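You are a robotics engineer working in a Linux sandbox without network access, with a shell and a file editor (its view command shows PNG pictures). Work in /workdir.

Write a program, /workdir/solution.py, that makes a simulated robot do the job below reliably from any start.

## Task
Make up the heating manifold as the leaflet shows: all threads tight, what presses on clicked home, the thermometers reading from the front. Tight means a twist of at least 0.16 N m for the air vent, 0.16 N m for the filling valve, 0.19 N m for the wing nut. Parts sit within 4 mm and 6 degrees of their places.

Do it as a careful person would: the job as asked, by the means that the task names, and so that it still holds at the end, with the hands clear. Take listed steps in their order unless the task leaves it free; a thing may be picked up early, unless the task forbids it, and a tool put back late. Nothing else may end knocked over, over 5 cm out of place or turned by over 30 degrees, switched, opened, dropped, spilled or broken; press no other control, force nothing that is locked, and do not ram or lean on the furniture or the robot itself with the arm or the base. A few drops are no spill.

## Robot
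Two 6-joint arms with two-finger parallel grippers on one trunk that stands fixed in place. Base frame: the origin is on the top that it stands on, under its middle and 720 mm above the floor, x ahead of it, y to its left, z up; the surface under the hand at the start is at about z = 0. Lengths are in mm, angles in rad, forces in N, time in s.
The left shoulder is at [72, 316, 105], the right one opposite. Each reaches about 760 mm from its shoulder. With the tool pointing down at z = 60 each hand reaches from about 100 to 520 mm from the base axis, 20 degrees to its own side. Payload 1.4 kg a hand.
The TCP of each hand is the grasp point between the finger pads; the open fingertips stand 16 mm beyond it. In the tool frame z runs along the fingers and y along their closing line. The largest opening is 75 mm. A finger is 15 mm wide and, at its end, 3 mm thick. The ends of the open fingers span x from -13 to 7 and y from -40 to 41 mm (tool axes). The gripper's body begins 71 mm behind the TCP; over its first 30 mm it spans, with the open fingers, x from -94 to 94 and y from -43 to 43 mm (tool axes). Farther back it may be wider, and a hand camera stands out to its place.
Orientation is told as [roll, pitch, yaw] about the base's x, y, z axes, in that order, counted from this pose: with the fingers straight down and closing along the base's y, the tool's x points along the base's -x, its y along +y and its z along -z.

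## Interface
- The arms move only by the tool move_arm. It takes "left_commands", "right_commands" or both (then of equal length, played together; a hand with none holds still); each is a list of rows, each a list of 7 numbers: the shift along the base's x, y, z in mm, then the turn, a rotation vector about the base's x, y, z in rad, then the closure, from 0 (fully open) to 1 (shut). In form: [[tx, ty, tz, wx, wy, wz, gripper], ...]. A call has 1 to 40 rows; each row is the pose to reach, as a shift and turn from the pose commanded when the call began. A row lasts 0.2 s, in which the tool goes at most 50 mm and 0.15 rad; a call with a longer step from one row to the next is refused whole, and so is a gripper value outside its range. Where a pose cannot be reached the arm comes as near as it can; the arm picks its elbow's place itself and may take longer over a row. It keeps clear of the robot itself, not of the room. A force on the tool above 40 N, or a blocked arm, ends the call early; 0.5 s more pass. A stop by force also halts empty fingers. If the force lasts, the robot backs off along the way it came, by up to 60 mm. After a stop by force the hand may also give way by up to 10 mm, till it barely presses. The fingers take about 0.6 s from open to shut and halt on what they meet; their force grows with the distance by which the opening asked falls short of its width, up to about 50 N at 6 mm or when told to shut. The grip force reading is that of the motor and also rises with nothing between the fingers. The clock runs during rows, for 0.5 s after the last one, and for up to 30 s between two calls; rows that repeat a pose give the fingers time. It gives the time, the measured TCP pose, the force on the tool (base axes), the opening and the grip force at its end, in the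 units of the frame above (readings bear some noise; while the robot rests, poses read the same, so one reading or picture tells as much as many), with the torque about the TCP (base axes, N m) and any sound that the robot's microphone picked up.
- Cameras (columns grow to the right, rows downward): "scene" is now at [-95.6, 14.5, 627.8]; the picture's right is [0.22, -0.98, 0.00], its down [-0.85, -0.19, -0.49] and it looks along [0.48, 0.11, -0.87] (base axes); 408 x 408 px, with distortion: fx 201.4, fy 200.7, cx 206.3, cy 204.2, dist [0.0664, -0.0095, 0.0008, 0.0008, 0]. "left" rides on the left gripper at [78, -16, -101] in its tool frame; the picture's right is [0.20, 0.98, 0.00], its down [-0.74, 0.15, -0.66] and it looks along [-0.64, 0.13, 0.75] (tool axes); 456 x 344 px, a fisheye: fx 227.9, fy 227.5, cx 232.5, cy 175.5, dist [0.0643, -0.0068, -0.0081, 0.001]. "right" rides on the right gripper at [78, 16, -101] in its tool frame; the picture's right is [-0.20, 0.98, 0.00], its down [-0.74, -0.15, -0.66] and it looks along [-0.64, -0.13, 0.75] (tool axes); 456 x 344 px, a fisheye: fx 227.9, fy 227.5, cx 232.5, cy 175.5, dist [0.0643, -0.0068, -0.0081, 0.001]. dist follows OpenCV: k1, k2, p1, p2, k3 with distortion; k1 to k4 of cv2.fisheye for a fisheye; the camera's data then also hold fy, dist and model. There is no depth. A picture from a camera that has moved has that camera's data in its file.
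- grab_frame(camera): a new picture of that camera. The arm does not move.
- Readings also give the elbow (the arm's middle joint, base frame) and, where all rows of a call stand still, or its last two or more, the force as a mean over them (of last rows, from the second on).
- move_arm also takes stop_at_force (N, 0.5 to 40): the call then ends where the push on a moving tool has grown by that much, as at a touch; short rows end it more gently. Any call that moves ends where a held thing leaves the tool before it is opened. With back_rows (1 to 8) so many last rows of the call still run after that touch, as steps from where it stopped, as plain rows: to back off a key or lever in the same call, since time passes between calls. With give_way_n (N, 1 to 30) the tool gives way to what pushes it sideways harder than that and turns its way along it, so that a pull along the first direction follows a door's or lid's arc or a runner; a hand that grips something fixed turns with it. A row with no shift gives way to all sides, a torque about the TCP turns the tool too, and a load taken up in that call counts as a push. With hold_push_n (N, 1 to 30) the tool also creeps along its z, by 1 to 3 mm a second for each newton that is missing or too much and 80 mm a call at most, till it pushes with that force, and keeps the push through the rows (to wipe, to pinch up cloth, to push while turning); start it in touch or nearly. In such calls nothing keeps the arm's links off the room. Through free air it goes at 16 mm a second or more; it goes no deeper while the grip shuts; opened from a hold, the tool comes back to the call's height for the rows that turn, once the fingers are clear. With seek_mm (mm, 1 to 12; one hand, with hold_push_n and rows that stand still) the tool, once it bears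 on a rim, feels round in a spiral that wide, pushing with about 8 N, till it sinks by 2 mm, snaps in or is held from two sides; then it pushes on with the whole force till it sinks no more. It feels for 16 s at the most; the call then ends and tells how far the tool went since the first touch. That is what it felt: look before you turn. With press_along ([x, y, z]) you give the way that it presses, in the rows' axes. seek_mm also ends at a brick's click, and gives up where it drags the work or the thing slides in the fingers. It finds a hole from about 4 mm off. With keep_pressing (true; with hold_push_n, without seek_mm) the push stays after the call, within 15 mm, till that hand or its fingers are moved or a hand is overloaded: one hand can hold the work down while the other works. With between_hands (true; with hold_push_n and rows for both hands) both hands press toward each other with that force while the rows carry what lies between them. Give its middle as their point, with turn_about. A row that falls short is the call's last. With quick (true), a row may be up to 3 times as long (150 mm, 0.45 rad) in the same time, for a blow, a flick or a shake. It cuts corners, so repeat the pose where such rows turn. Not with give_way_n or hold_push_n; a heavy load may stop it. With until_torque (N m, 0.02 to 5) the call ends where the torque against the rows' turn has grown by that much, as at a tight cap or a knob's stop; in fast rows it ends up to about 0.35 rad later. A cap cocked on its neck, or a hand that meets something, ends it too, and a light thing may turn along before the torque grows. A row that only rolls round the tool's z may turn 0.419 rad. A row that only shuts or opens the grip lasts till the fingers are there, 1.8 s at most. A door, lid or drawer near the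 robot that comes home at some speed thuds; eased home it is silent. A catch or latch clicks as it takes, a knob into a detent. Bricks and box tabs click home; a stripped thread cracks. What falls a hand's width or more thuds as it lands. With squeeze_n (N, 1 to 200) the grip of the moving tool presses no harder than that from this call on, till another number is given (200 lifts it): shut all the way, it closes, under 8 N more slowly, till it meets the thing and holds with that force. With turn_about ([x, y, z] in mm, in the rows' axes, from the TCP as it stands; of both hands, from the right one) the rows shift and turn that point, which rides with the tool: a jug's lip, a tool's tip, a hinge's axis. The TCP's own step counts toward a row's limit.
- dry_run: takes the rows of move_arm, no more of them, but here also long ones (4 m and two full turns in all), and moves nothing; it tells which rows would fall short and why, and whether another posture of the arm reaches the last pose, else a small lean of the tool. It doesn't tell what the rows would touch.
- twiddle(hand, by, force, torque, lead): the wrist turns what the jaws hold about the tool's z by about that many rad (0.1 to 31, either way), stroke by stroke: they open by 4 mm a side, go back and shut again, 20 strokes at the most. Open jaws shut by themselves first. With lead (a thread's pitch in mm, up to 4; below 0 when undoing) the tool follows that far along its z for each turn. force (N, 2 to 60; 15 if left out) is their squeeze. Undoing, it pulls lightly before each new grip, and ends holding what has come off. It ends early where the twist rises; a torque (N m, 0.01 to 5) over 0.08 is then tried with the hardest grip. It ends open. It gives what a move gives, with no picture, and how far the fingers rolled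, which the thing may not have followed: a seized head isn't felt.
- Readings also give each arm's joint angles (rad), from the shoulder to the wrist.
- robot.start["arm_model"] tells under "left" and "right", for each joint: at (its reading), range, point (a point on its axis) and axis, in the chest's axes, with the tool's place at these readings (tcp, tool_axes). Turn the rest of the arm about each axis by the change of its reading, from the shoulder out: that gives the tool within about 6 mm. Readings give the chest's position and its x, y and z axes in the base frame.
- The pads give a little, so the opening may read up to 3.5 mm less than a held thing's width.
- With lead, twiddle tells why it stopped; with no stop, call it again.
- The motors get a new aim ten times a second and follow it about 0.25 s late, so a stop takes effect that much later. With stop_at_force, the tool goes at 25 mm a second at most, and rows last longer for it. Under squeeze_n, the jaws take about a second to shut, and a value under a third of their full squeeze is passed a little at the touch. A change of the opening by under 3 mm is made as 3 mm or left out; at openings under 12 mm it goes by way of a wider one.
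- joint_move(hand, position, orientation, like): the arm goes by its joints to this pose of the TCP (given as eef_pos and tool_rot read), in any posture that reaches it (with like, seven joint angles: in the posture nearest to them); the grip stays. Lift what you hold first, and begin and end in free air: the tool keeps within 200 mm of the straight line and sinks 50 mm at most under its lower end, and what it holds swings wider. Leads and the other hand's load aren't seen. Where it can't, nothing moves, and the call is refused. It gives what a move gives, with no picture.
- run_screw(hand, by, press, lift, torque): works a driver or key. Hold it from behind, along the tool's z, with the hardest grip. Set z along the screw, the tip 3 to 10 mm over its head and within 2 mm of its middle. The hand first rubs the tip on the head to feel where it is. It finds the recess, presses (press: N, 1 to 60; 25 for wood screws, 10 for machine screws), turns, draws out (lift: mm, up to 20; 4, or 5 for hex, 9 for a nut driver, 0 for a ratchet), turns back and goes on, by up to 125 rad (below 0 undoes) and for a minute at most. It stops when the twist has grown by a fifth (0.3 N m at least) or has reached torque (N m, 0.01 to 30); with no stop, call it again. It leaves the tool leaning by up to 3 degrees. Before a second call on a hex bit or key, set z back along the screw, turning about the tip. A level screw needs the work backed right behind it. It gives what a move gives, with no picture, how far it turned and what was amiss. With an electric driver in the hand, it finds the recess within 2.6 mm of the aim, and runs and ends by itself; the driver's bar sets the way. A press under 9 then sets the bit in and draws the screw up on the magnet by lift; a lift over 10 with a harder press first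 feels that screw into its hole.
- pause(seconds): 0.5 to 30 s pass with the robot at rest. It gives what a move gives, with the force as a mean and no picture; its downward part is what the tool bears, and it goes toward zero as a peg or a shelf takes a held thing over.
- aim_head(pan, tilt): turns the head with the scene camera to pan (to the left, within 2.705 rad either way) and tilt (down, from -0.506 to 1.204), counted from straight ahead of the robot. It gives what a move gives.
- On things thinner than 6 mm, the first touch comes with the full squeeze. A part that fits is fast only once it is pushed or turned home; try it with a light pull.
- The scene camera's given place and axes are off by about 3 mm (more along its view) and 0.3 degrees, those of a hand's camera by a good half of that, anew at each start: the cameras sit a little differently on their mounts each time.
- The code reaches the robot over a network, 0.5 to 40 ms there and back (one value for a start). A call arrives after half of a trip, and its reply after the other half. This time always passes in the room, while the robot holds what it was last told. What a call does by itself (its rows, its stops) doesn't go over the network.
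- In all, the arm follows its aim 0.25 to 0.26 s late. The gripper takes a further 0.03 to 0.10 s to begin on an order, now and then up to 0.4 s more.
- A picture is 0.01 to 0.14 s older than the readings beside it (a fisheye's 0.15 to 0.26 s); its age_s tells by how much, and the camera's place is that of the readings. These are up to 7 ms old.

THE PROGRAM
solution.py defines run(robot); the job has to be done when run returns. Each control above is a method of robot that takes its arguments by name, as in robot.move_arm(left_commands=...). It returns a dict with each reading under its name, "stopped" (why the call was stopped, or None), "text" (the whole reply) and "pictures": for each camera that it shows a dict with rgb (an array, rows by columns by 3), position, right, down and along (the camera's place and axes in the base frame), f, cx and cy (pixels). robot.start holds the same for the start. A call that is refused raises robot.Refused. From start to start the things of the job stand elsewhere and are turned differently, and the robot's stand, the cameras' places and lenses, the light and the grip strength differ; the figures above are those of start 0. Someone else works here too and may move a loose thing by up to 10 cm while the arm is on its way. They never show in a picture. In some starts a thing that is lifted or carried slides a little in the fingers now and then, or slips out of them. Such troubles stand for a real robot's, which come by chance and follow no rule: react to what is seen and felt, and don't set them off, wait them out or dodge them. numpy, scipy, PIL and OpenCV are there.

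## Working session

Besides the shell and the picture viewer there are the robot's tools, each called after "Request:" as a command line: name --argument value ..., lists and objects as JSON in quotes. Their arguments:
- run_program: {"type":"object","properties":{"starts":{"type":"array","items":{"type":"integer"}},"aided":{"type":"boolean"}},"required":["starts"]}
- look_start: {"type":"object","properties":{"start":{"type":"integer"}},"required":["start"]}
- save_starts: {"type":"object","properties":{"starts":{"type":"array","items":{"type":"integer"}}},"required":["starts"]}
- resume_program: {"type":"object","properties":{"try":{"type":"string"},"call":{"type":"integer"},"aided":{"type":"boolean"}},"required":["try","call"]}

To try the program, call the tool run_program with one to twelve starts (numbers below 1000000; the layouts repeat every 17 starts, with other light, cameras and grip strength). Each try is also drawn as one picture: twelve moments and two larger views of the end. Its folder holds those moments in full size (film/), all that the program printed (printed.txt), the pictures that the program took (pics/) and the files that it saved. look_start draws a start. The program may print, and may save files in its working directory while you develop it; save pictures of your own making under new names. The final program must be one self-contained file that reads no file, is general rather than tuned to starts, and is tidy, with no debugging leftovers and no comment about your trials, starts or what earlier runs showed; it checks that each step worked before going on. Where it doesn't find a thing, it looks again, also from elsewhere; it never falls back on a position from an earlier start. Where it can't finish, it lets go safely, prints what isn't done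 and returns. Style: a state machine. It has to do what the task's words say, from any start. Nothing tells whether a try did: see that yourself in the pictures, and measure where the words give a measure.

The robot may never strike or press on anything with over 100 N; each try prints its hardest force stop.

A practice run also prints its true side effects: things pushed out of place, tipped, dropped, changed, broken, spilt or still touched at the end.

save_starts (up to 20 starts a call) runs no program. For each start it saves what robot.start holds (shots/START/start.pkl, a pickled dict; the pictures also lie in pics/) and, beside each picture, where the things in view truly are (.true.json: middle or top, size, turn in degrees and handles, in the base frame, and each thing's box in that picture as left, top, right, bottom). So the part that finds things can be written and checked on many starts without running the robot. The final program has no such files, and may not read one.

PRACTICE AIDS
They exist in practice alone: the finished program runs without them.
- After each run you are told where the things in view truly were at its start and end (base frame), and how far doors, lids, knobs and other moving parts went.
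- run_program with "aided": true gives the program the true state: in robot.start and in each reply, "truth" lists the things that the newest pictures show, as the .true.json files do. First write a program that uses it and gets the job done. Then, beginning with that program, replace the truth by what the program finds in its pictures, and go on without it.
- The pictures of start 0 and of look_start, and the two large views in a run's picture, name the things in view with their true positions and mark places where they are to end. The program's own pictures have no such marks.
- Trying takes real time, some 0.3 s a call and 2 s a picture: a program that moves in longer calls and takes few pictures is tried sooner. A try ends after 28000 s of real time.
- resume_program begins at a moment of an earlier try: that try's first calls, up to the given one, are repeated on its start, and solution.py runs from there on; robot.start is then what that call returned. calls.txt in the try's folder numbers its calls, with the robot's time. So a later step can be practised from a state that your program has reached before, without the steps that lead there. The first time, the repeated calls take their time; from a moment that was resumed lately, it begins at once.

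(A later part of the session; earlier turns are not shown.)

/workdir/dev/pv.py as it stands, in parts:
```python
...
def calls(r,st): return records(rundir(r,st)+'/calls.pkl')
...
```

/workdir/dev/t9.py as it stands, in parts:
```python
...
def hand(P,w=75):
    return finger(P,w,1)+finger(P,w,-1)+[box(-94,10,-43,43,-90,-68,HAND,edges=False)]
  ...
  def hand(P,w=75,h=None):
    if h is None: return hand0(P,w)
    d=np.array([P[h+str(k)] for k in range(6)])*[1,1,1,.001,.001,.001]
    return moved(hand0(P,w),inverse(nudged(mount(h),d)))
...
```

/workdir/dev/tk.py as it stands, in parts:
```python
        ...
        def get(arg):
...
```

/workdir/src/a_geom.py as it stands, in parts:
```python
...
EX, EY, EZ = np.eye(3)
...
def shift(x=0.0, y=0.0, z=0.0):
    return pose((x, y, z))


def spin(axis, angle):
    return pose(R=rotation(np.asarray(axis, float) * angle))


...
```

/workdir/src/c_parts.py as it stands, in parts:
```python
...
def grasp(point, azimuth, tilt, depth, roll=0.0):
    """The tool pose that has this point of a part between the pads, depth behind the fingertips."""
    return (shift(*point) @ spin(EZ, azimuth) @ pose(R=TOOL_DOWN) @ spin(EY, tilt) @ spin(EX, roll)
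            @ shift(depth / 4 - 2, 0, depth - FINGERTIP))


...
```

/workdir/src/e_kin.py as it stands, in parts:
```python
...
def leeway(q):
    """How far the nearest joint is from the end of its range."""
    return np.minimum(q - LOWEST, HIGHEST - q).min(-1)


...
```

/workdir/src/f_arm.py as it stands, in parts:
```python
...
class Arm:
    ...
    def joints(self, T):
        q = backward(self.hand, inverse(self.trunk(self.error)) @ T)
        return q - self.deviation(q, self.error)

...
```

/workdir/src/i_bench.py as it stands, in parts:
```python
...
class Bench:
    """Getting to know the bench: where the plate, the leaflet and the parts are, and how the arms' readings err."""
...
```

```bash
cd /workdir && cat dev/logger.py dev/x_a.py dev/mk.sh dev/lg.sh dev/sh.py dev/cl.py
```

```text
# ---- development logging
import pickle, time, io, base64, zlib, traceback
np.set_printoptions(precision=3, suppress=True, linewidth=200)
_LOG = open('log.txt', 'w'); _PICS = []; _T0 = time.time(); _ROB = {}
def _fmt(x):
    if isinstance(x, (list, tuple)) and len(x) and all(isinstance(v, (int, float)) for v in x): x = np.array(x, float)
    if isinstance(x, np.ndarray) and x.ndim == 1:
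        if len(x) == 6 and np.abs(x[:3]).max() > 0.2: return '[%.1f %.1f %.1f|%.3f %.3f %.3f]' % tuple(x)
        return '[' + ' '.join('%.3g' % round(v, 3) for v in x) + ']'
    return '%.3g' % round(x, 3) if isinstance(x, float) else str(x)
def log(*a):
    _LOG.write('%4.0f %3d ' % (_ROB.get('t', 0), _ROB.get('n', 0)) + ' '.join(map(_fmt, a)) + '\n'); _LOG.flush()
class Spy:
    def __init__(s, r): s._r = r; s.start = r.start; s.Refused = r.Refused; s.f = open('calls.pkl', 'wb')
    def __getattr__(s, k):
        def call(**kw):
            o = getattr(s._r, k)(**kw); _ROB['n'] = _ROB.get('n', 0) + 1; _ROB['t'] = o.get('t', _ROB.get('t', 0))
            if k == 'grab_frame': _ROB['pic'] = o['pictures'][kw['camera']]
            else:
                pickle.dump((_ROB['n'], k, kw, {a: b for a, b in o.items() if a != 'pictures'}), s.f); s.f.flush()
                odd = [l for l in o['text'].split('\n') if l and not l.startswith(('t:', 'left_', 'right_', 'chest', 'head pan', 'left joints allow', 'right joints allow', 'every row'))]
                if odd: log('    !', k, ' / '.join(odd)[:400])
            return o
        return call
_look = Arm.look; _PF = open('pics.pkl', 'wb')
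def look(self):
    p = _look(self); d = dict(_ROB['pic']); d['rgb'] = cv2.imencode('.jpg', d['rgb'][..., ::-1], [cv2.IMWRITE_JPEG_QUALITY, 97, cv2.IMWRITE_JPEG_SAMPLING_FACTOR, cv2.IMWRITE_JPEG_SAMPLING_FACTOR_444])[1]
    pickle.dump(dict(n=_ROB['n'], data=d, pose=p.pose, mount=self.mount, width=self.width, hand=self.hand, q=self.slackened(), held=self.held, load=self.load and self.load.kind.name, state=_ROB['dump']() if 'dump' in _ROB else None), _PF); _PF.flush()
    return p
Arm.look = look
def dump(b):
    r = b.room
    return dict(plate=r.plate and r.plate.pose, leaflet=r.leaflet and r.leaflet.pose, parts=[(p.kind.name, p.pose, p.merit, p.place, any(p is a.load for a in b.arms)) for p in r.parts],
                arms=[(a.error, a.mount, a.sense, a.q) for a in b.arms])
def checkpoint(b):
    class P(pickle.Pickler):
        def persistent_id(s, o):
            if isinstance(o, type) and globals().get(o.__name__) is o: return ('g', o.__name__)
            if isinstance(o, Kind): return ('k', o.name)
            if isinstance(o, Spy): return ('r', 0)
            if isinstance(o, Planner): return ('p', 0)
            if isinstance(o, Shape):
                if o is LEAFLET: return ('g', 'LEAFLET')
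                for k in KINDS.values():
                    if k.shape is o: return ('s', k.name)
            if isinstance(o, np.ndarray) and o.ndim == 3 and o.size > 1e5: return ('z', o.shape)
    f = io.BytesIO(); P(f).dump((b, _ROB['n'])); open('ck_%04d.bin' % _ROB['n'], 'wb').write(zlib.compress(f.getvalue())); log('checkpoint', _ROB['n'])
def restore(robot, blob):
    class U(pickle.Unpickler):
        def persistent_load(s, i):
            t, v = i
            return globals()[v] if t == 'g' else KINDS[v] if t == 'k' else KINDS[v].shape if t == 's' else robot if t == 'r' else np.broadcast_to(np.float32(0), v) if t == 'z' else None
    b, _ROB['n'] = U(io.BytesIO(zlib.decompress(base64.b64decode(blob)))).load(); b.planner = Planner(b.room); _ROB['dump'] = lambda: dump(b)
    return b
CK = None
def begin(robot):
    if CK: return restore(Spy(robot), CK)
    b = Joining(Spy(robot)); _ROB['dump'] = lambda: dump(b)
    b.clear_the_view(); b.find_fixtures()
    for arm in b.arms: b.survey(arm, list(KINDS.values()))
    b.room.keep_best(); pickle.dump(dump(b), open('state.pkl', 'wb')); log('missing', [k.name for k in b.missing()]); b.done = 0; checkpoint(b)
    return b
def fetch(b, name, goal):
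    parts = [p for p in b.room.parts if p.kind.name == name and p.place is None]
    for _ in range(6):
        plans = [(m.cost, k, m) for k, m in enumerate(b.planner.plan(p, goal) for p in parts) if m]
        c, k, m = min(plans); part = parts[k]; parts = [part]
        log('PLAN', name, part.middle, m.arm.hand, 'cost', c, 'final', m.final, 'tilt', angle_between((part.pose @ part.kind.grasps[m.number])[:3, 2], -EZ))
        try: b.pick(part, m); part.pose = m.arm.tool() @ m.arm.held
        except Trouble as e: log('TROUBLE', e); continue
        if m.final: return part, m
        b.set_down(m.arm, m)
def state(arm, seat): return difference(arm.tool() @ arm.held, seat), 'F', arm.reply.get(arm.hand + '_mean force'), 'M', arm.reply[arm.hand + '_moment'], 'w', arm.width
def x_press(b, arm, base, target, seat, top=32):
    point = arm.held[:3, 3]; q = arm.q
    for f in range(4, top + 1, 4):
        snd = arm.send([arm.aim_for(q, 0) + arm.lead(q, -f * EZ, point)], rest=3); log('   press', f, *state(arm, seat))
        if 'heard' in snd: break
    b.sight_seat(arm, base, target)
    q = arm.q - FLEX * arm.torques(arm.q, -f * EZ, point)
    arm.send([arm.aim_for(q, 0) + arm.lead(q, -g * EZ, point) for g in np.linspace(f, 0, 5)], rest=3); log('   eased', *state(arm, seat))
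    seat = b.sight_seat(arm, base, target)
    return seat
def x_twiddle(b, arm, base, target, seat):
    for k in range(3):
        o = b.robot.twiddle(hand=arm.hand, by=12, force=20, torque=0.25, lead=1.5); arm.note(o); arm.aim = arm.aim_for(arm.q, 0); arm.opening = o[arm.hand + '_width']
        log('   twiddle', *state(arm, seat)); load = arm.load; arm.load = None; arm.look(); arm.load = load
        if o['stopped']: break
    arm.adrift = True
def x_turn(b, arm, base, target, seat, strokes):
    part = arm.load; c = seat[:3, 3]; width = arm.width
    def about(T, a): return shift(*c) @ spin(EZ, a) @ shift(*-c) @ T
    A = np.arange(-4, 4.01, .05); T0 = arm.tool(); point = apply(inverse(T0), c + 10 * EZ)
    ok = leeway(arm.joints(np.array([about(T0, a) for a in A]))) > .05
    lo = hi = 80
    while lo > 0 and ok[lo - 1]: lo -= 1
    while hi < 160 and ok[hi + 1]: hi += 1
    lo, hi = A[lo], A[hi]; log('   range', lo, hi)
    nut = part.kind.name == 'wing nut'; now = 0; total = 0
    for s in range(strokes):
        arm.load = part
        for a in np.linspace(now, lo, int((now - lo) / .5) + 2)[1:]:
            T = shift(z=(arm.tool() - T0)[2, 3]) @ T0
            Q = arm.joints(np.array([about(T, t) for t in np.linspace(now, a, 6)])); way = np.tanh(np.diff(Q, axis=0) / .004)
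            arm.send([arm.aim_for(q, w) + arm.lead(q, -6 * EZ, point) for q, w in zip(Q[1:], way)], rest=2)
            total += now - a; now = a; d = difference(arm.tool(), about(T0, a))
            log('   turn %.2f' % total, d, 'F', arm.reply[arm.hand + '_force'], 'M', arm.reply[arm.hand + '_moment'], 'w', arm.width)
        arm.look()
        if s == strokes - 1: break
        arm.load = None; arm.grip(OPEN); T = shift(z=(arm.tool() - T0)[2, 3]) @ T0
        back = hi if not nut else now + pi * int((hi - now) / pi) if hi - now > pi else now + pi / 2
        arm.follow(arm.joints(np.array([about(T, t) for t in np.linspace(now, back, 12)])), exact=False); now = back
        miss = arm.steer(about(T, now), PAD, np.array([1.5, 1.5, 2, .04, .04, .05])); arm.look(); arm.grip(0); log('   regrip', miss, difference(arm.tool(), about(T, now)), arm.width)
    arm.load = part
def run(robot):
    b = begin(robot); room = b.room; P = room.plate.pose
    def bar(c): return next(p for p in room.parts if p.kind.name == c + ' bar')
    steps = [('control unit', None, (UNIT_X, 0, 6)), ('red bar', None, (BAR_X, 0, 20)), ('blue bar', None, (-BAR_X, 0, 20)), ('clamp', None, (0, 120, 46)), ('clamp', None, (0, -120, 46)),
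             ('flow meter', 'red', (0, 75, 39)), ('actuator', 'blue', (0, -75, 39)), ('red thermometer', 'red', (0, 160, 42)), ('filling valve', 'blue', (0, -160, 42)), ('wing nut', None, (0, -120, 63)), ('air vent', 'red', (0, -160, 42))]
    for k, (name, on, at) in enumerate(steps):
        if k < b.done: continue
        base = bar(on) if on else room.plate
        try:
            part, m = fetch(b, name, base.pose @ shift(*at)); arm = m.arm
            target, seat = b.offer(arm, m, base)
            if part.kind.joint == 'press': seat = x_press(b, arm, base, target, seat)
            if part.kind.joint == 'lay': x_press(b, arm, base, target, seat, 8)
            if name == 'air vent' and arm.tool()[2, 2] < -0.985: x_twiddle(b, arm, base, target, seat)
            elif part.kind.joint == 'screw': x_turn(b, arm, base, target, seat, 7)
            b.let_go(arm, target); part.place = at
            T = b.measure_seated(part, arm.look(), base)
            if 'bar' in name: part.pose = shift(T[0, 3], T[1, 3], 20) @ spin(EZ, heading(T[:3, 0]))
        except Exception:
            log(traceback.format_exc())
            for a in b.arms:
                if a.load: b.let_go(a, a.tool() @ a.held)
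        b.done = k + 1; checkpoint(b)
    for a in b.arms: b.park(a)
#!/bin/bash
# usage: mk.sh [extra dev files appended]
cd /workdir; cat src/*.py "$@" > solution.py
#!/bin/bash
# lg.sh RUN ST [from to] : compact log
f=$(printf "/workdir/runs/%03d_start%d/log.txt" $1 $2)
awk -v a=${3:-0} -v b=${4:-99999} '/^ *[0-9]+ +[0-9]+ /{n=$2} n>=a && n<=b' $f | grep -v "^  File\|^    [a-z~^]\|^     *[~^]\|^$\|Traceback" | sed 's/ sd \[.*\] w/ w/; s/  */ /g; s/0\.\([0-9][0-9][0-9]\)/.\1/g' | cut -c1-${W:-170}
"""python3 dev/sh.py RUN ST n1 n2 ... : logged hand pictures with the model drawn in (suffix r = raw)"""
from pv import *
r,st=sys.argv[1],int(sys.argv[2]);P={p['n']:p for p in pics(r,st)};ims=[];lab=[]
S=float(os.environ.get('S',1))
for a in sys.argv[3:]:
    p=P[int(a.rstrip('r'))]
    im=up(picture(p).rgb.astype(np.uint8),S)[::-1,::-1] if a.endswith('r') else shown(p,s=S)
    ims.append(im);lab.append(a)
sheet(ims,int(os.environ.get('C',3)),labels=lab)
"""python3 dev/cl.py RUN ST from to : calls with joint readings"""
from pv import *
r,st,a,b=sys.argv[1],*map(int,sys.argv[2:5])
for n,k,kw,o in calls(r,st):
    if a<=n<=b and 't' in o:
        h='left' if 'left_commands' in kw or kw.get('hand')=='left' else 'right'
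        rows=kw.get(h+'_commands');q=backward(h,reported_pose(o,h))
        print(n,k[:4],h[0],'t%.1f'%o['t'],len(rows) if rows else '',np.round(rows[-1],2)[:3] if rows else '','pos',o[h+'_eef_pos'],'q',q,'F',np.round(o.get(h+'_mean force',o[h+'_force']),1),'w',o[h+'_width'])
```

```bash
cd /workdir && ls runs/013_start4 runs/013_start4/film | head -50 && cat dev/pv.py dev/rf.py dev/p1.py dev/t21.py dev/t22.py dev/vw.py
```

```text
runs/013_start4:
calls.pkl
calls.txt
ck_0121.bin
ck_0210.bin
ck_0242.bin
ck_0274.bin
ck_0308.bin
ck_0339.bin
ck_0399.bin
ck_0414.bin
ck_0420.bin
ck_0463.bin
film
film.png
log.txt
pics
pics.pkl
printed.txt
solution.py
state.pkl

runs/013_start4/film:
00_0s.png
01_23s.png
02_46s.png
03_91s.png
04_137s.png
05_211s.png
06_268s.png
07_373s.png
08_521s.png
09_684s.png
10_761s.png
11_854s.png
"""helpers to read a run's logged pictures"""
from tk import *
def records(f):
    f=open(f,'rb');out=[]
    while True:
        try: out.append(pickle.load(f))
        except Exception: return out
def rundir(r,st): return f'/workdir/v/f{st}' if r=='f' else f'/workdir/runs/{int(r):03d}_start{st}'
def pics(r,st): return records(rundir(r,st)+'/pics.pkl')
def calls(r,st): return records(rundir(r,st)+'/calls.pkl')
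def picture(rec):
    d=dict(rec['data']);d['rgb']=cv2.imdecode(d['rgb'],1)[...,::-1];p=Picture(d);p.pose=rec['pose'];p.hand=[(hand_shape(round(rec['width'])),inverse(rec['mount']))];return p
PLATE=Shape(plate_solids(),4)
def bodies_of(state,parts=True):
    B=[Body(PLATE,state['plate']),Body(LEAFLET,state['leaflet'])]
    for n,T,m,place,held in state['parts'] if parts else []:
        if not held: b=Body(KINDS[n].shape,T,KINDS[n],m);b.place=place;B.append(b)
    return B
def shown(rec,state=None,s=1,crop=None):
    p=picture(rec);items=in_camera(p,bodies_of(state or rec['state']))
    if rec['load']: items=[(KINDS[rec['load']].shape,inverse(rec['mount'])@rec['held'])]+items
    return overlay(p,items,s,crop,others=p.hand,allv=True)
"""re-run the manifold / hold fits on logged pictures: rf.py RUN:ST:n ..."""
from pv import *
import logging
exec(open('/workdir/dev/logger.py').read().split("class Spy")[0].replace("open('log.txt', 'w')","sys.stdout"))
import tk,pv
tk.log=log
def setup(rec,st):
    s0=pickle.load(open(f'/workdir/shots/{st%17}/start.pkl','rb'));b=Joining(type('R',(),dict(start=s0)));room=b.room;S=rec['state']
    room.plate=Body(b.plate,S['plate']);room.leaflet=Body(LEAFLET,S['leaflet']);arm=next(a for a in b.arms if a.hand==rec['hand'])
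    for a,x in zip(b.arms,S['arms']): a.error,a.mount,_,a.q=x
    for n,T,m,place,held in S['parts']:
        p=Body(KINDS[n].shape,T,KINDS[n],m);p.place=place;room.parts.append(p)
        if held: arm.load,arm.held=p,rec['held']
    pic=picture(rec);pic.arm=arm;arm.width=rec['width']
    return b,arm,pic
if __name__=='__main__':
    for a in sys.argv[1:]:
        r,st,n=map(int,a.split(':'));rec=next(p for p in pics(r,st) if p['n']==n);b,arm,pic=setup(rec,st);print(a);t=time.time()
        if arm.load: b.measure_hold(arm,pic)
        try: b.sight_manifold(pic,b.room.plate)
        except Trouble as e: print(e)
        print('%.1fs'%(time.time()-t))
"""offline planner test on surveyed layouts"""
from pv import *
def goals(plate):
    G=[('control unit',shift(UNIT_X,0,PLATE_TOP)),('red bar',shift(BAR_X,0,20)),('blue bar',shift(-BAR_X,0,20))]
    G+=[('clamp',shift(0,y,46)) for y in (120,-120)]+[('wing nut',shift(0,y,63)) for y in (120,-120)]
    G+=[('flow meter',shift(BAR_X,y,59)) for y in CIRCUITS]+[('actuator',shift(-BAR_X,y,59)) for y in CIRCUITS]
    G+=[('red thermometer',shift(BAR_X,160,62)),('blue thermometer',shift(-BAR_X,160,62)),('filling valve',shift(-BAR_X,-160,62)),('air vent',shift(BAR_X,-160,62))]
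    return [(n,plate@T) for n,T in G]
def test(st,L):
    s0=pickle.load(open(f'/workdir/shots/{st%17}/start.pkl','rb'));b=Bench(type('R',(),dict(start=s0)));room=b.room
    room.plate=Body(b.plate,L['plate']);room.leaflet=Body(LEAFLET,L['leaflet']);room.parts=[Body(KINDS[p[0]].shape,p[1],KINDS[p[0]],1) for p in L['parts']]
    for a in b.arms: a.q=PARKED.copy()
    out=[]
    for n,goal in goals(L['plate']):
        C=[p for p in room.parts if p.kind.name==n and p.place is None]
        if not C: out.append(n+' none');continue
        part=C[0];txt=n+' (%d,%d)'%tuple(part.middle[:2]);t=time.time()
        for k in range(5):
            m=b.planner.plan(part,goal)
            if m is None: txt+=' FAIL';break
            G=part.kind.grasps[m.number];i,c=b.planner.placing(m.arm,part,m.targets,G,part.kind.widths[m.number],m.final)
            if i is None: txt+=' NOPLACE';break
            txt+=' | %s %.1f t%d>%d'%(m.arm.hand[0],m.cost,np.degrees(np.arccos(-(part.pose@G)[2,2])),np.degrees(np.arccos(-(i@G)[2,2])))+'L'*int(part.kind.loose[m.number]);part.pose=i;part.pose=part.settled(part.middle+EZ)
            if m.final: break
            txt+=' (%d,%d)'%tuple(part.middle[:2])
        part.pose=goal;part.place=1;out.append(txt+' %.0fs'%(time.time()-t))
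    return out
if __name__=='__main__':
    for a in sys.argv[1:]:
        r,st=a.split(':');print(a);print('\n'.join(test(int(st),pickle.load(open(rundir(r,int(st))+'/state.pkl','rb')))))
from rf import *
r,st,n,m=map(int,sys.argv[1:5])
rec=next(p for p in pics(r,st) if p['n']==n);b,arm,pic=setup(rec,st)
o=next(c[3] for c in calls(r,st) if c[0]==m);arm.q=backward(arm.hand,reported_pose(o,arm.hand));T=arm.tool();print(arm.error);print(T.round(2));print((T@arm.held).round(2))
B=hand_balls(arm.hand,round(arm.width));P=apply(T,B[:,:3])
print('lowest',B[np.argsort(P[:,2]-B[:,3])[:3]],np.sort(P[:,2]-B[:,3])[:3])
for body in b.room.bodies():
    d=body.shape.distance(apply(inverse(body.pose),P),60)-B[:,3]
    if d.min()<25: print(body.kind and body.kind.name,body.pose[:3,3],d.min(),B[d.argmin()])
print(apply(inverse(T),[(442,-315,40),(365,-410,40),(384,-467,17),(384,-400,17),(384,-530,17)]))
from rf import *
import re
r=int(sys.argv[1])
for st in map(int,sys.argv[2:]):
    P=pics(r,st);C={c[0]:c[3] for c in calls(r,st)}
    for l in open(rundir(r,st)+'/log.txt'):
        if 'set down' in l or ' grip ' in l:
            m=int(l.split()[1])-(' grip ' in l);rec=[p for p in P if p['n']<=m][-1];b,arm,pic=setup(rec,st)
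            while m not in C or 't' not in C[m]: m-=1
            o=C[m];h=arm.hand;arm.q=backward(h,reported_pose(o,h));T=arm.tool()
            if T[2,2]<-.8: continue
            B=hand_balls(h,round(arm.width));z=apply(T,B[:,:3])[:,2]-B[:,3];F=np.array(o.get(h+'_mean force',o[h+'_force']));M=np.array(o[h+'_moment'])*1000
            print(st,m,' '.join(l.split()[2:6]),'tilt %.0f'%np.degrees(np.arccos(-T[2,2])),'xz %.2f'%T[2,0],'body %.1f tips %.1f'%(z[B[:,2]<-12].min(),z[B[:,2]>-12].min()),'part %.1f'%(apply(T@arm.held,arm.load.shape.corners)[:,2].min() if arm.load else 0),'F',F.round(1),'M(tool)',(M@T[:3,:3]).round(),'lever %.0f'%(length(M[:2])/max(F[2],.1)))
import sys;sys.path.insert(0,'/workdir/dev')
from base import *
from PIL import Image,ImageDraw
np.set_printoptions(precision=3,suppress=True,linewidth=200)
def sheet(ims,cols,out='/workdir/v/a.png',labels=None):
    w=max(i.shape[1] for i in ims);h=max(i.shape[0] for i in ims);rows=(len(ims)+cols-1)//cols
    W=Image.new('RGB',(w*cols,h*rows));d=ImageDraw.Draw(W)
    for k,i in enumerate(ims):
        W.paste(Image.fromarray(np.ascontiguousarray(i)),((k%cols)*w,(k//cols)*h))
        if labels: d.text(((k%cols)*w+3,(k//cols)*h+2),str(labels[k]),fill=(0,255,0),stroke_width=1,stroke_fill=(0,0,0))
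    W.save(out)
def up(i,s): return cv2.resize(i,None,fx=s,fy=s,interpolation=cv2.INTER_CUBIC)
```

View /workdir/start0/pics/000_scene.png

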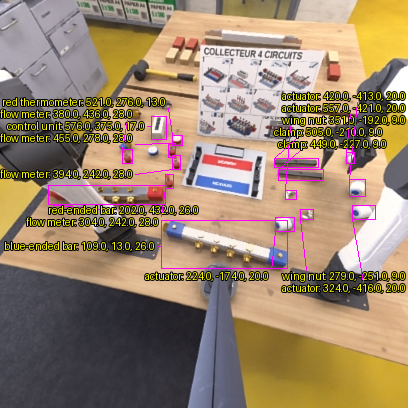

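```bash
cd /workdir && python3 - <<'E'
import json,glob
seen={}
for f in sorted(glob.glob('shots/*/pics/*.true.json')):
    d=json.load(open(f))
    L=d if isinstance(d,list) else d.get('things',d)
    for t in (L if isinstance(L,list) else L.values()):
        n=t.get('name')
        if n not in seen: seen[n]=t
for n,t in seen.items(): print({k:v for k,v in t.items() if k!='box'})
E
cat dev/tk.py | head -30
```

```text
{'name': 'red-ended bar', 'centre': [202.0, 432.0, 26.0], 'size': [382.0, 59.0, 52.0], 'yaw': -78.0, 'tilt': 0, 'foot_top_z': [0.0, 52.0]}
{'name': 'blue-ended bar', 'centre': [109.0, 13.0, 26.0], 'size': [382.0, 59.0, 52.0], 'yaw': -93.0, 'tilt': 0, 'foot_top_z': [0.0, 52.0]}
{'name': 'clamp', 'centre': [449.0, -227.0, 9.0], 'size': [20.0, 156.0, 17.0], 'yaw': 5.0, 'tilt': 0, 'foot_top_z': [0.0, 17.0]}
{'name': 'control unit', 'centre': [576.0, 375.0, 17.0], 'size': [110.0, 44.0, 34.0], 'yaw': -169.0, 'tilt': 0, 'foot_top_z': [0.0, 34.0]}
{'name': 'wing nut', 'centre': [279.0, -251.0, 9.0], 'size': [19.0, 44.0, 23.0], 'yaw': 54.0, 'tilt': 90, 'foot_top_z': [0.0, 19.0]}
{'name': 'flow meter', 'centre': [394.0, 242.0, 28.0], 'size': [28.0, 28.0, 56.0], 'yaw': -68.0, 'tilt': 0, 'foot_top_z': [0.0, 56.0]}
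{'name': 'actuator', 'centre': [224.0, -174.0, 20.0], 'size': [40.0, 40.0, 50.0], 'yaw': 118.0, 'tilt': 91, 'foot_top_z': [-1.0, 40.0]}
{'name': 'red thermometer', 'centre': [521.0, 276.0, 13.0], 'size': [40.0, 40.0, 26.0], 'yaw': -65.0, 'tilt': 0, 'foot_top_z': [0.0, 26.0]}
{'name': 'blue thermometer', 'centre': [405.0, 180.0, 13.0], 'size': [40.0, 40.0, 26.0], 'yaw': -70.0, 'tilt': 0, 'foot_top_z': [0.0, 26.0]}
{'name': 'air vent', 'centre': [562.0, 283.0, 16.0], 'size': [33.0, 33.0, 57.0], 'yaw': 157.0, 'tilt': 91, 'foot_top_z': [0.0, 33.0]}
{'name': 'filling valve', 'centre': [474.0, 216.0, 15.0], 'size': [30.0, 30.0, 42.0], 'yaw': 17.0, 'tilt': 90, 'foot_top_z': [0.0, 30.0]}
import sys,glob,pickle,time,json,os
sys.path.insert(0,'/workdir/dev')
from vw import sheet,up
import numpy as np
np.set_printoptions(precision=3,suppress=True,linewidth=220)
def log(*a): pass
for _f in sorted(glob.glob('/workdir/src/*.py')): exec(compile(open(_f).read(),_f,'exec'))
def overlay(pic,items,s=3,crop=None,flip=True,others=(),ground=WOOD,allv=False):
    im=up(pic.rgb.astype(np.uint8),s).copy();UV=[]
    for sh,T in items:
        oth=[x for x in items if x[0] is not sh or x[1] is not T]+list(others)
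        if allv:
            point,along,fa,fb,solid=sh.edges();sg=point-inverse(T)[:3,3];idx=np.nonzero((fa*sg).sum(1)*(fb*sg).sum(1)<0)[0]
            p=apply(T,point[idx]);d,_=first_hit([(sh,T)]+oth,unit(p));idx=idx[d>np.linalg.norm(p,axis=1)-1.5]
        else: idx=outline(pic,sh,T,oth,ground)[0]
        uv=pic.pixels(apply(T,sh.edges()[0][idx]));UV.append(uv)
        for u,v in (uv+0.5)*s-0.5: cv2.circle(im,(int(round(u)),int(round(v))),1 if s>2 else 0,(0,255,0),-1)
    if crop is not None:
        if np.isscalar(crop):
            c=pic.pixels(apply(items[0][1],items[0][0].corners.mean(0)));crop=(c[0]-crop,c[1]-crop,c[0]+crop,c[1]+crop)
        x0,y0,x1,y1=[int(v) for v in crop];P=400
        im=cv2.copyMakeBorder(im,P*s,P*s,P*s,P*s,cv2.BORDER_CONSTANT)[(y0+P)*s:(y1+P)*s,(x0+P)*s:(x1+P)*s]
    return im[::-1,::-1] if flip and pic.fisheye else im
def bundle(make,P,free,views,iters=3,span=2.5,spacing=2.0,verbose=True,ground=WOOD,pstd=3.0):
    """views: list of dict(pic,T,prior,others,anchor)"""
    P=dict(P);P0=dict(P)
    for it in range(iters):
        cache={}
        def get(arg):
            if arg not in cache:
```

```bash
cd /workdir && dev/lg.sh 13 6 120 400 | cut -c1-150 | grep -v "jog\|remeasure" | head -90
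```

```text
 240 124 missing []
 240 124 checkpoint 124
 240 124 PLAN control unit [527 177 16.5] left cost 6.61 final True tilt .654
 253 130 lower 7.96 -> .917
 254 131 grip control unit miss [1.3 -0.1 -0.0|-.013 .003 .001] above .917 off [0.5 0.8 0.9|.005 -.010 -.006] width 43.6 of 44 55.4
 256 132 lifted: force [1.59 -0.45 -1.36] aim-q [-.002 -.042 -.004 -.006 -.013 -.005]
 256 133 hold control unit sup 0.56 n 51.5 moved [-.115 0.02 .003 .004 .003 -.003] w 43.6
 260 136 hold control unit sup .778 n 76.5 moved [.108 -.113 -.097 .002 .002 -.003] w 43.6
 260 136 manifold sup .865 n 345 off [0.2 0.9 -2.9|-.005 -.002 .002]
 260 136 SEEN part-seat [2.3 -5.6 36.9|-.036 -.042 -.008]
 264 138 hold control unit sup .956 n 85.8 moved [.118 -0.05 -.151 0 0 -.001] w 43.6
 264 138 manifold sup .827 n 316 off [-0.7 1.1 -3.5|-.006 .001 .003]
 264 138 SEEN part-seat [1.9 -3.3 18.1|-.012 -.023 -.005]
 266 139 steered [0.6 0.1 -0.0|-.013 .006 .003]
 268 140 lower 10.6 -> 5.22
 270 141 lower 5.22 -> 4.93
 270 141 lowered [-0.1 -1.4 2.9|.013 -.001 -.002] force [-3.15 2.58 0.28]
 270 142 hold control unit sup .988 n 105 moved [-0.2 -0.2 0.1|.005 -.009 -.003] w 43.6
 270 142 manifold sup .822 n 278 off [-1.4 -0.6 -3.5|-.007 .001 -.000]
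 270 142 SEEN part-seat [0.0 0.5 3.0|.004 .003 .000]
 272 143 press 4 [0.1 0.2 3.5|.002 .005 -.000] F [2.74 -0.91 4.69] M [-0.01 0.13 0.02] w 43.6
 273 144 press 8 [-0.3 0.2 2.3|.007 .007 .000] F [1.5 -0.64 7.12] M [-0.05 0.15 -0.04] w 43.6
 274 145 press 12 [-1.0 0.8 0.4|.009 .005 -.000] F [2.99 -1.25 13.1] M [0.07 0.22 -0.02] w 43.6
 276 146 press 16 [-1.7 3.7 -1.7|.013 .013 .004] F [-0.33 0.83 14.1] M [0.03 0.18 -0.02] w 43.6
 277 147 press 20 [-3.2 4.2 -4.7|.019 .021 .001] F [-0.49 0.26 18.6] M [-0.08 0.09 0] w 43.6
 278 148 ! move_arm heard: snap
 278 148 press 24 [-4.0 3.6 -7.0|.019 .021 .001] F [5.34 -2.48 23.9] M [0.12 0.64 -0.23] w 43.6
 278 149 hold control unit sup .988 n 99.7 moved [-.048 -.064 -.009 .003 .003 -.002] w 43.6
 278 149 manifold sup .806 n 269 off [-5.9 3.0 -9.8|.014 .022 -.001]
 278 149 SEEN part-seat [-0.3 0.6 1.7|.001 .002 .002]
 282 150 eased [-0.4 1.2 1.8|-.000 .002 .002] F [3.33 -1.09 -1.81] M [0.05 0.43 -0.22] w 43.6
 282 151 hold control unit sup 0.98 n 97 moved [0.1 -0.1 -0.2|.003 .003 -.002] w 43.6
 282 151 manifold sup .803 n 265 off [-2.1 0.2 -3.1|-.004 .002 -.000]
 282 151 SEEN part-seat [-0.3 0.8 1.7|.001 .003 .002]
 286 154 manifold sup .897 n 447 off [0.2 0.6 -1.4|-.005 -.007 .003]
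 286 154 seated control unit sup .984 n 150 in plate [113.8 0.6 6.4|.001 .013 .001]
 286 154 checkpoint 154
 286 154 PLAN red bar [216 183 25.9] left cost 6 final False tilt .393
 297 161 lower 6.05 -> -.537
 298 162 grip red bar miss [0.8 0.1 -0.0|.007 .021 -.011] above -.537 off [0.1 1.4 -0.6|.021 .006 .001] width 36 of 36 55.2
 301 163 lifted: force [0.78 -0.67 -5.4] aim-q [.001 -0.02 -0.02 -.024 -.023 -.009]
 301 164 hold red bar sup .701 n 168 moved [0.4 -0.3 -0.3|.009 -.001 .004] w 36
 303 167 hold red bar sup .748 n 177 moved [-0.1 -0.2 0.1|.004 -.000 -.003] w 36
 310 170 lower 13.2 -> 3.57
 312 171 lower 3.57 -> 3.47
 312 171 set down red bar miss [-0.7 1.0 -0.0|.010 .011 .001] above 3.47 force [-1.96 0.8 -0.17]
 315 174 PLAN red bar [256 198 26.9] left cost 1.59 final True tilt .522
 330 182 lower 7.59 -> -0.32
 331 183 grip red bar miss [-0.7 1.2 -0.0|.027 .014 .002] above -0.32 off [-0.7 0.6 0.1|-.020 -.018 .012] width 36 of 36 54.9
 334 184 lifted: force [0.76 -1.18 -5.84] aim-q [-0 -.029 -.017 .001 0.02 .002]
 334 185 hold red bar sup .586 n 120 moved [0.1 -0.6 1.8|.005 -.002 -.004] w 35.6
 343 188 hold red bar sup .687 n 141 moved [1.5 0.1 1.0|-.001 .004 .004] w 35.6
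 343 188 manifold sup .863 n 186 off [-4.7 3.6 -7.1|.010 .004 .002]
 343 188 SEEN part-seat [6.7 -9.9 51.3|-.060 -.077 -.002]
 346 190 hold red bar sup 0.69 n 136 moved [-.002 .014 .019 -0 0 -0] w 35.6
 346 190 manifold sup .844 n 272 off [-3.8 -0.1 -3.7|-.003 -.005 -.001]
 346 190 SEEN part-seat [2.3 -4.4 30.3|-.017 -.042 .001]
 357 196 steered [-2.0 1.7 -0.0|-.009 .025 -.005]
 360 197 lower 33.4 -> 7.68
 362 198 lower 7.68 -> 5.22
 362 198 lowered [0.4 -1.6 3.2|.021 -.002 -.000] force [-2.21 1.57 -5.34]
 362 199 hold red bar sup .732 n 152 moved [-0.0 0.3 -0.2|-.006 -.001 .000] w 35.6
 362 199 manifold sup .803 n 271 off [-3.3 -0.2 -3.8|-.005 -.007 .000]
 362 199 SEEN part-seat [-0.1 -1.0 3.2|.023 -.008 .001]
 364 200 press 4 [0.3 -1.4 1.9|.022 -.004 .000] F [1.81 -0.56 -2] M [-0.3 0.04 -0.06] w 35.6
 365 201 press 8 [0.2 -0.4 -0.1|.025 -.002 -.000] F [0.56 -0.99 0.63] M [-0.04 0.02 0.01] w 35.6
 365 202 hold red bar sup .757 n 159 moved [-0.2 -0.1 0.0|.003 -.016 -.001] w 35.6
 365 202 manifold sup .812 n 272 off [-3.5 1.3 -4.1|-.002 -.004 .001]
 365 202 SEEN part-seat [-0.2 -1.4 0.7|.005 -.004 .000]
 368 203 eased [0.3 -1.3 2.5|.004 -.002 -.000] F [1.86 -1.25 -5.23] M [0.02 0.08 -0.01] w 35.6
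 368 204 hold red bar sup .747 n 154 moved [.042 -.025 -.084 .001 -.001 0] w 35.6
 368 204 manifold sup 0.77 n 221 off [-3.2 0.2 -2.0|-.005 -.008 .001]
 368 204 SEEN part-seat [-0.1 -1.5 0.8|.003 -.004 -.000]
 373 207 manifold sup .702 n 438 off [-1.9 -3.6 -0.7|-.001 -.007 -.005]
 373 207 seated red bar sup .853 n 213 in plate [54.5 0.4 21.2|-.003 .012 .005]
 373 207 checkpoint 207
 373 207 PLAN blue bar [219 -288 25.9] right cost 5.74 final False tilt .524
 385 211 ! move_arm right hand out of reach, approached as far as the arm can: row 18 (row 18: the arm would meet the robot's body; short by 10.0 mm a
 385 211 TROUBLE the right arm was stopped (it fell short)
 385 211 PLAN blue bar [219 -288 25.9] right cost 1.39 final True tilt .524
 394 219 lower 9.21 -> -.059
 396 220 grip blue bar miss [-0.6 0.2 -0.0|-.001 .033 .002] above -.059 off [-0.4 -0.2 0.1|-.029 .004 .014] width 36 of 36 55.3
 399 221 lifted: force [0.64 -0.03 -6.18] aim-q [.009 -.026 -.024 -.023 -.019 .006]
 399 222 hold blue bar sup .621 n 124 moved [-0.1 0.5 -0.2|-.013 -.001 .007] w 35.6
 405 225 hold blue bar sup 0.57 n 110 moved [-.007 .078 -.061 -.001 -0 -0] w 35.6
 405 225 manifold sup .751 n 149 off [-1.9 -6.1 -1.9|-.003 .010 -.005]
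 405 225 SEEN part-seat [5.5 9.7 47.1|.073 -.104 .019]
 413 227 hold blue bar sup .632 n 120 moved [.042 .019 -.028 -.001 -0 .001] w 35.6
 413 227 manifold sup .764 n 197 off [-1.8 -4.4 -1.4|-.003 .005 -.001]
 413 227 SEEN part-seat [2.3 2.2 31.2|.041 -.049 .002]
```

```bash
cd /workdir && dev/lg.sh 13 6 227 250 | cut -c1-150 | grep -v "remeasure\| hold " | head -40; dev/lg.sh 13 6 | grep "!" | grep -v snap | cut -c1-100 | head; grep -h "would meet" runs/01[23]*/log.txt | cut -c1-330 | head -5; python3 - <<'E'
import sys; sys.path.insert(0,'/workdir/dev')
from pv import *
print(calls(13,6)[150][3]['text'])
E
```

```text
 413 227 manifold sup .764 n 197 off [-1.8 -4.4 -1.4|-.003 .005 -.001]
 413 227 SEEN part-seat [2.3 2.2 31.2|.041 -.049 .002]
 413 227 steered [-0.6 -0.8 -0.0|-.020 .018 -.001]
 421 228 lower 33.2 -> 15.9
 424 229 lower 15.9 -> 15.5
 424 229 lowered [-0.1 5.6 13.5|.034 .001 .003] force [-3.62 -4.17 4.3]
 424 230 manifold sup .706 n 203 off [-3.1 -4.2 -2.6|-.003 .003 -.004]
 424 230 SEEN part-seat [0.9 5.9 14.4|.080 -.008 .007]
 426 231 press 4 [1.3 6.7 15.8|.083 -.007 .009] F [-0.61 -0.46 -0.69] M [-0.17 0.03 0.01] w 35.6
 428 232 press 8 [1.8 5.4 15.1|.080 -.007 .005] F [0.31 0.67 2.01] M [-0.13 0.07 0.01] w 35.6
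 428 233 manifold sup 0.71 n 211 off [-2.5 -4.9 -2.2|-.009 .010 -.009]
 428 233 SEEN part-seat [0.6 6.1 13.0|.091 -.014 .010]
 435 234 eased [1.5 7.6 15.8|.092 -.007 .005] F [0.3 -0.08 -5.53] M [-0.05 -0.01 0] w 35.6
 435 235 manifold sup .685 n 203 off [-2.8 -3.5 -0.9|-.006 .009 -.008]
 435 235 SEEN part-seat [0.6 6.1 13.0|.092 -.014 .009]
 443 238 manifold sup .518 n 350 off [-0.7 -1.1 0.2|.003 -.001 .005]
 443 238 seated blue bar sup .161 n 36.4 in plate [-55.8 -1.4 22.6|-.046 .026 .002]
 443 238 checkpoint 238
 443 238 PLAN clamp [583 -349 8.53] right cost .475 final True tilt .393
 454 244 jog [0 0 0 0 -9.13 0] [-2.5 3.9 -4.1|5.429 -12.536 -.690]
 456 245 lower 10.5 -> 4.12
 457 246 lower 4.12 -> .497
 458 247 grip clamp miss [1.3 0.9 0.0|-.010 -.005 -.013] above .497 off [-3.1 -2.5 1.8|.018 .003 .004] width 19.1 of 20 55.2
 461 248 lifted: force [1.26 -0.1 -1.67] aim-q [-.002 -.054 -.002 .012 .001 0]
 385 211 ! move_arm right hand out of reach, approached as far as the arm can: row 18 (row 18: the a
 332 192     ! move_arm left hand out of reach, approached as far as the arm can: row 7 (row 7: the arm would meet the other arm; short by 12.0 mm and 0.017 rad)
 335 197     ! move_arm left hand out of reach, approached as far as the arm can: row 5 (row 5: the arm would meet the other arm; short by 6.0 mm and 0.017 rad)
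 339 202     ! move_arm left hand out of reach, approached as far as the arm can: row 3 (row 3: the arm would meet the other arm; short by 6.0 mm and 0.017 rad)
 342 207     ! move_arm left hand out of reach, approached as far as the arm can: row 3 (row 3: the arm would meet the other arm; short by 4.0 mm and 0.017 rad)
 346 212     ! move_arm left hand out of reach, approached as far as the arm can: row 5 (row 5: the arm would meet the other arm; short by 9.0 mm and 0.017 rad)
every row is in reach
```

```bash
cd /workdir && cat > dev/t23.py <<'E'
from pv import *
s0=pickle.load(open('/workdir/shots/0/start.pkl','rb'));b=Bench(type('R',(),dict(start=s0)))
A=np.arange(-pi,3*pi,.05)
def rng(arm,c,G):
    T=np.array([shift(*c)@spin(EZ,a)@G for a in A]);q=arm.joints(T);ok=(leeway(q)>.06)&(q[:,2]>.5)
    best=(0,0,0);i=0
    for j in range(len(A)):
        if not ok[j]: i=j+1
        elif (j-i)*.05>best[0]: best=((j-i)*.05,i,j)
    return best[0],np.ptp(q[best[1]:best[2]+1],axis=0)
for name,x,dy,z in (('nut',400,120,95),('valve',345,-160,94),('vent',455,-160,95)):
  for yc in (-150,-120,-60,0,60,120,150):
    out=[]
    for arm in b.arms:
        R=[rng(arm,(x,yc+dy,z),grasp((0,0,0),0,k*pi/24,8)) for k in range(-4,5)]
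        if max(r[0] for r in R)>1: out.append(arm.hand[0]+' '+' '.join('%.1f'%r[0] for r in R))
    print(name,yc,' | '.join(out))
print(grasp((0,0,0),0,.3,8).round(2))
E
OMP_NUM_THREADS=1 python3 dev/t23.py; python3 - <<'E'
import pickle,glob,json
E
```

```text
nut -150 r 2.9 3.0 3.0 3.1 0.5 0.5 0.6 0.6 0.6 | l 2.6 2.5 2.0 0.0 0.0 0.2 0.3 0.4 0.4
nut -120 r 2.8 2.8 2.6 0.0 0.1 0.4 0.5 0.5 0.5 | l 2.8 2.8 2.6 0.0 0.1 0.4 0.5 0.5 0.5
nut -60 r 2.4 2.1 0.0 0.0 0.0 0.0 0.2 0.3 0.3 | l 3.1 3.2 3.4 4.0 1.0 0.7 0.7 0.7 0.7
nut 0 r 1.4 0.0 0.0 0.0 0.0 0.0 0.0 0.0 0.1 | l 3.2 3.5 3.9 4.0 4.2 1.0 0.9 0.8 0.8
nut 60 l 3.4 3.7 3.9 4.0 4.2 1.3 1.0 0.9 0.8
nut 120 l 3.5 3.8 3.9 4.0 4.2 1.6 1.1 1.0 0.9
nut 150 l 3.5 3.8 3.9 4.0 4.2 1.6 1.2 1.0 0.9
valve -150 r 3.6 3.7 3.9 4.1 4.2 4.4 1.6 1.2 1.1
valve -120 r 3.6 3.7 3.9 4.1 4.2 4.4 1.6 1.2 1.1
valve -60 r 3.6 3.8 3.9 4.1 4.2 4.4 1.5 1.2 1.1
valve 0 r 3.6 3.8 4.0 4.0 4.2 4.4 1.3 1.1 1.0 | l 1.4 0.0 0.0 0.0 0.0 0.0 0.0 0.1 0.2
valve 60 r 3.5 3.8 3.9 4.0 4.2 1.6 1.1 1.0 0.9 | l 2.5 2.1 0.6 0.0 0.0 0.0 0.2 0.3 0.4
valve 120 r 3.2 3.5 3.9 4.0 4.2 1.0 0.9 0.8 0.8 | l 2.9 2.9 2.9 2.2 0.4 0.5 0.5 0.5 0.6
valve 150 r 3.2 3.2 3.6 4.0 1.3 0.8 0.8 0.7 0.7 | l 3.1 3.2 3.3 4.0 0.9 0.7 0.7 0.7 0.6
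vent -150 r 3.2 3.4 3.7 4.0 1.9 0.9 0.8 0.8 0.7
vent -120 r 3.2 3.4 3.8 4.0 1.8 0.9 0.8 0.8 0.7
vent -60 r 3.2 3.3 3.6 4.0 1.4 0.9 0.8 0.7 0.7
vent 0 r 3.1 3.2 3.3 4.0 0.9 0.7 0.7 0.6 0.6
vent 60 r 2.9 2.9 2.8 2.2 0.3 0.5 0.5 0.6 0.6
vent 120 r 2.6 2.5 2.0 0.0 0.0 0.2 0.4 0.4 0.5 | l 1.9 0.9 0.0 0.0 0.0 0.0 0.0 0.2 0.2
vent 150 r 2.5 2.1 0.8 0.0 0.0 0.0 0.2 0.3 0.4 | l 2.2 1.9 0.0 0.0 0.0 0.0 0.2 0.2 0.3
[[-0.96  0.   -0.3   2.07]
 [ 0.    1.    0.    0.  ]
 [ 0.3   0.   -0.96  6.69]
 [ 0.    0.    0.    1.  ]]
```

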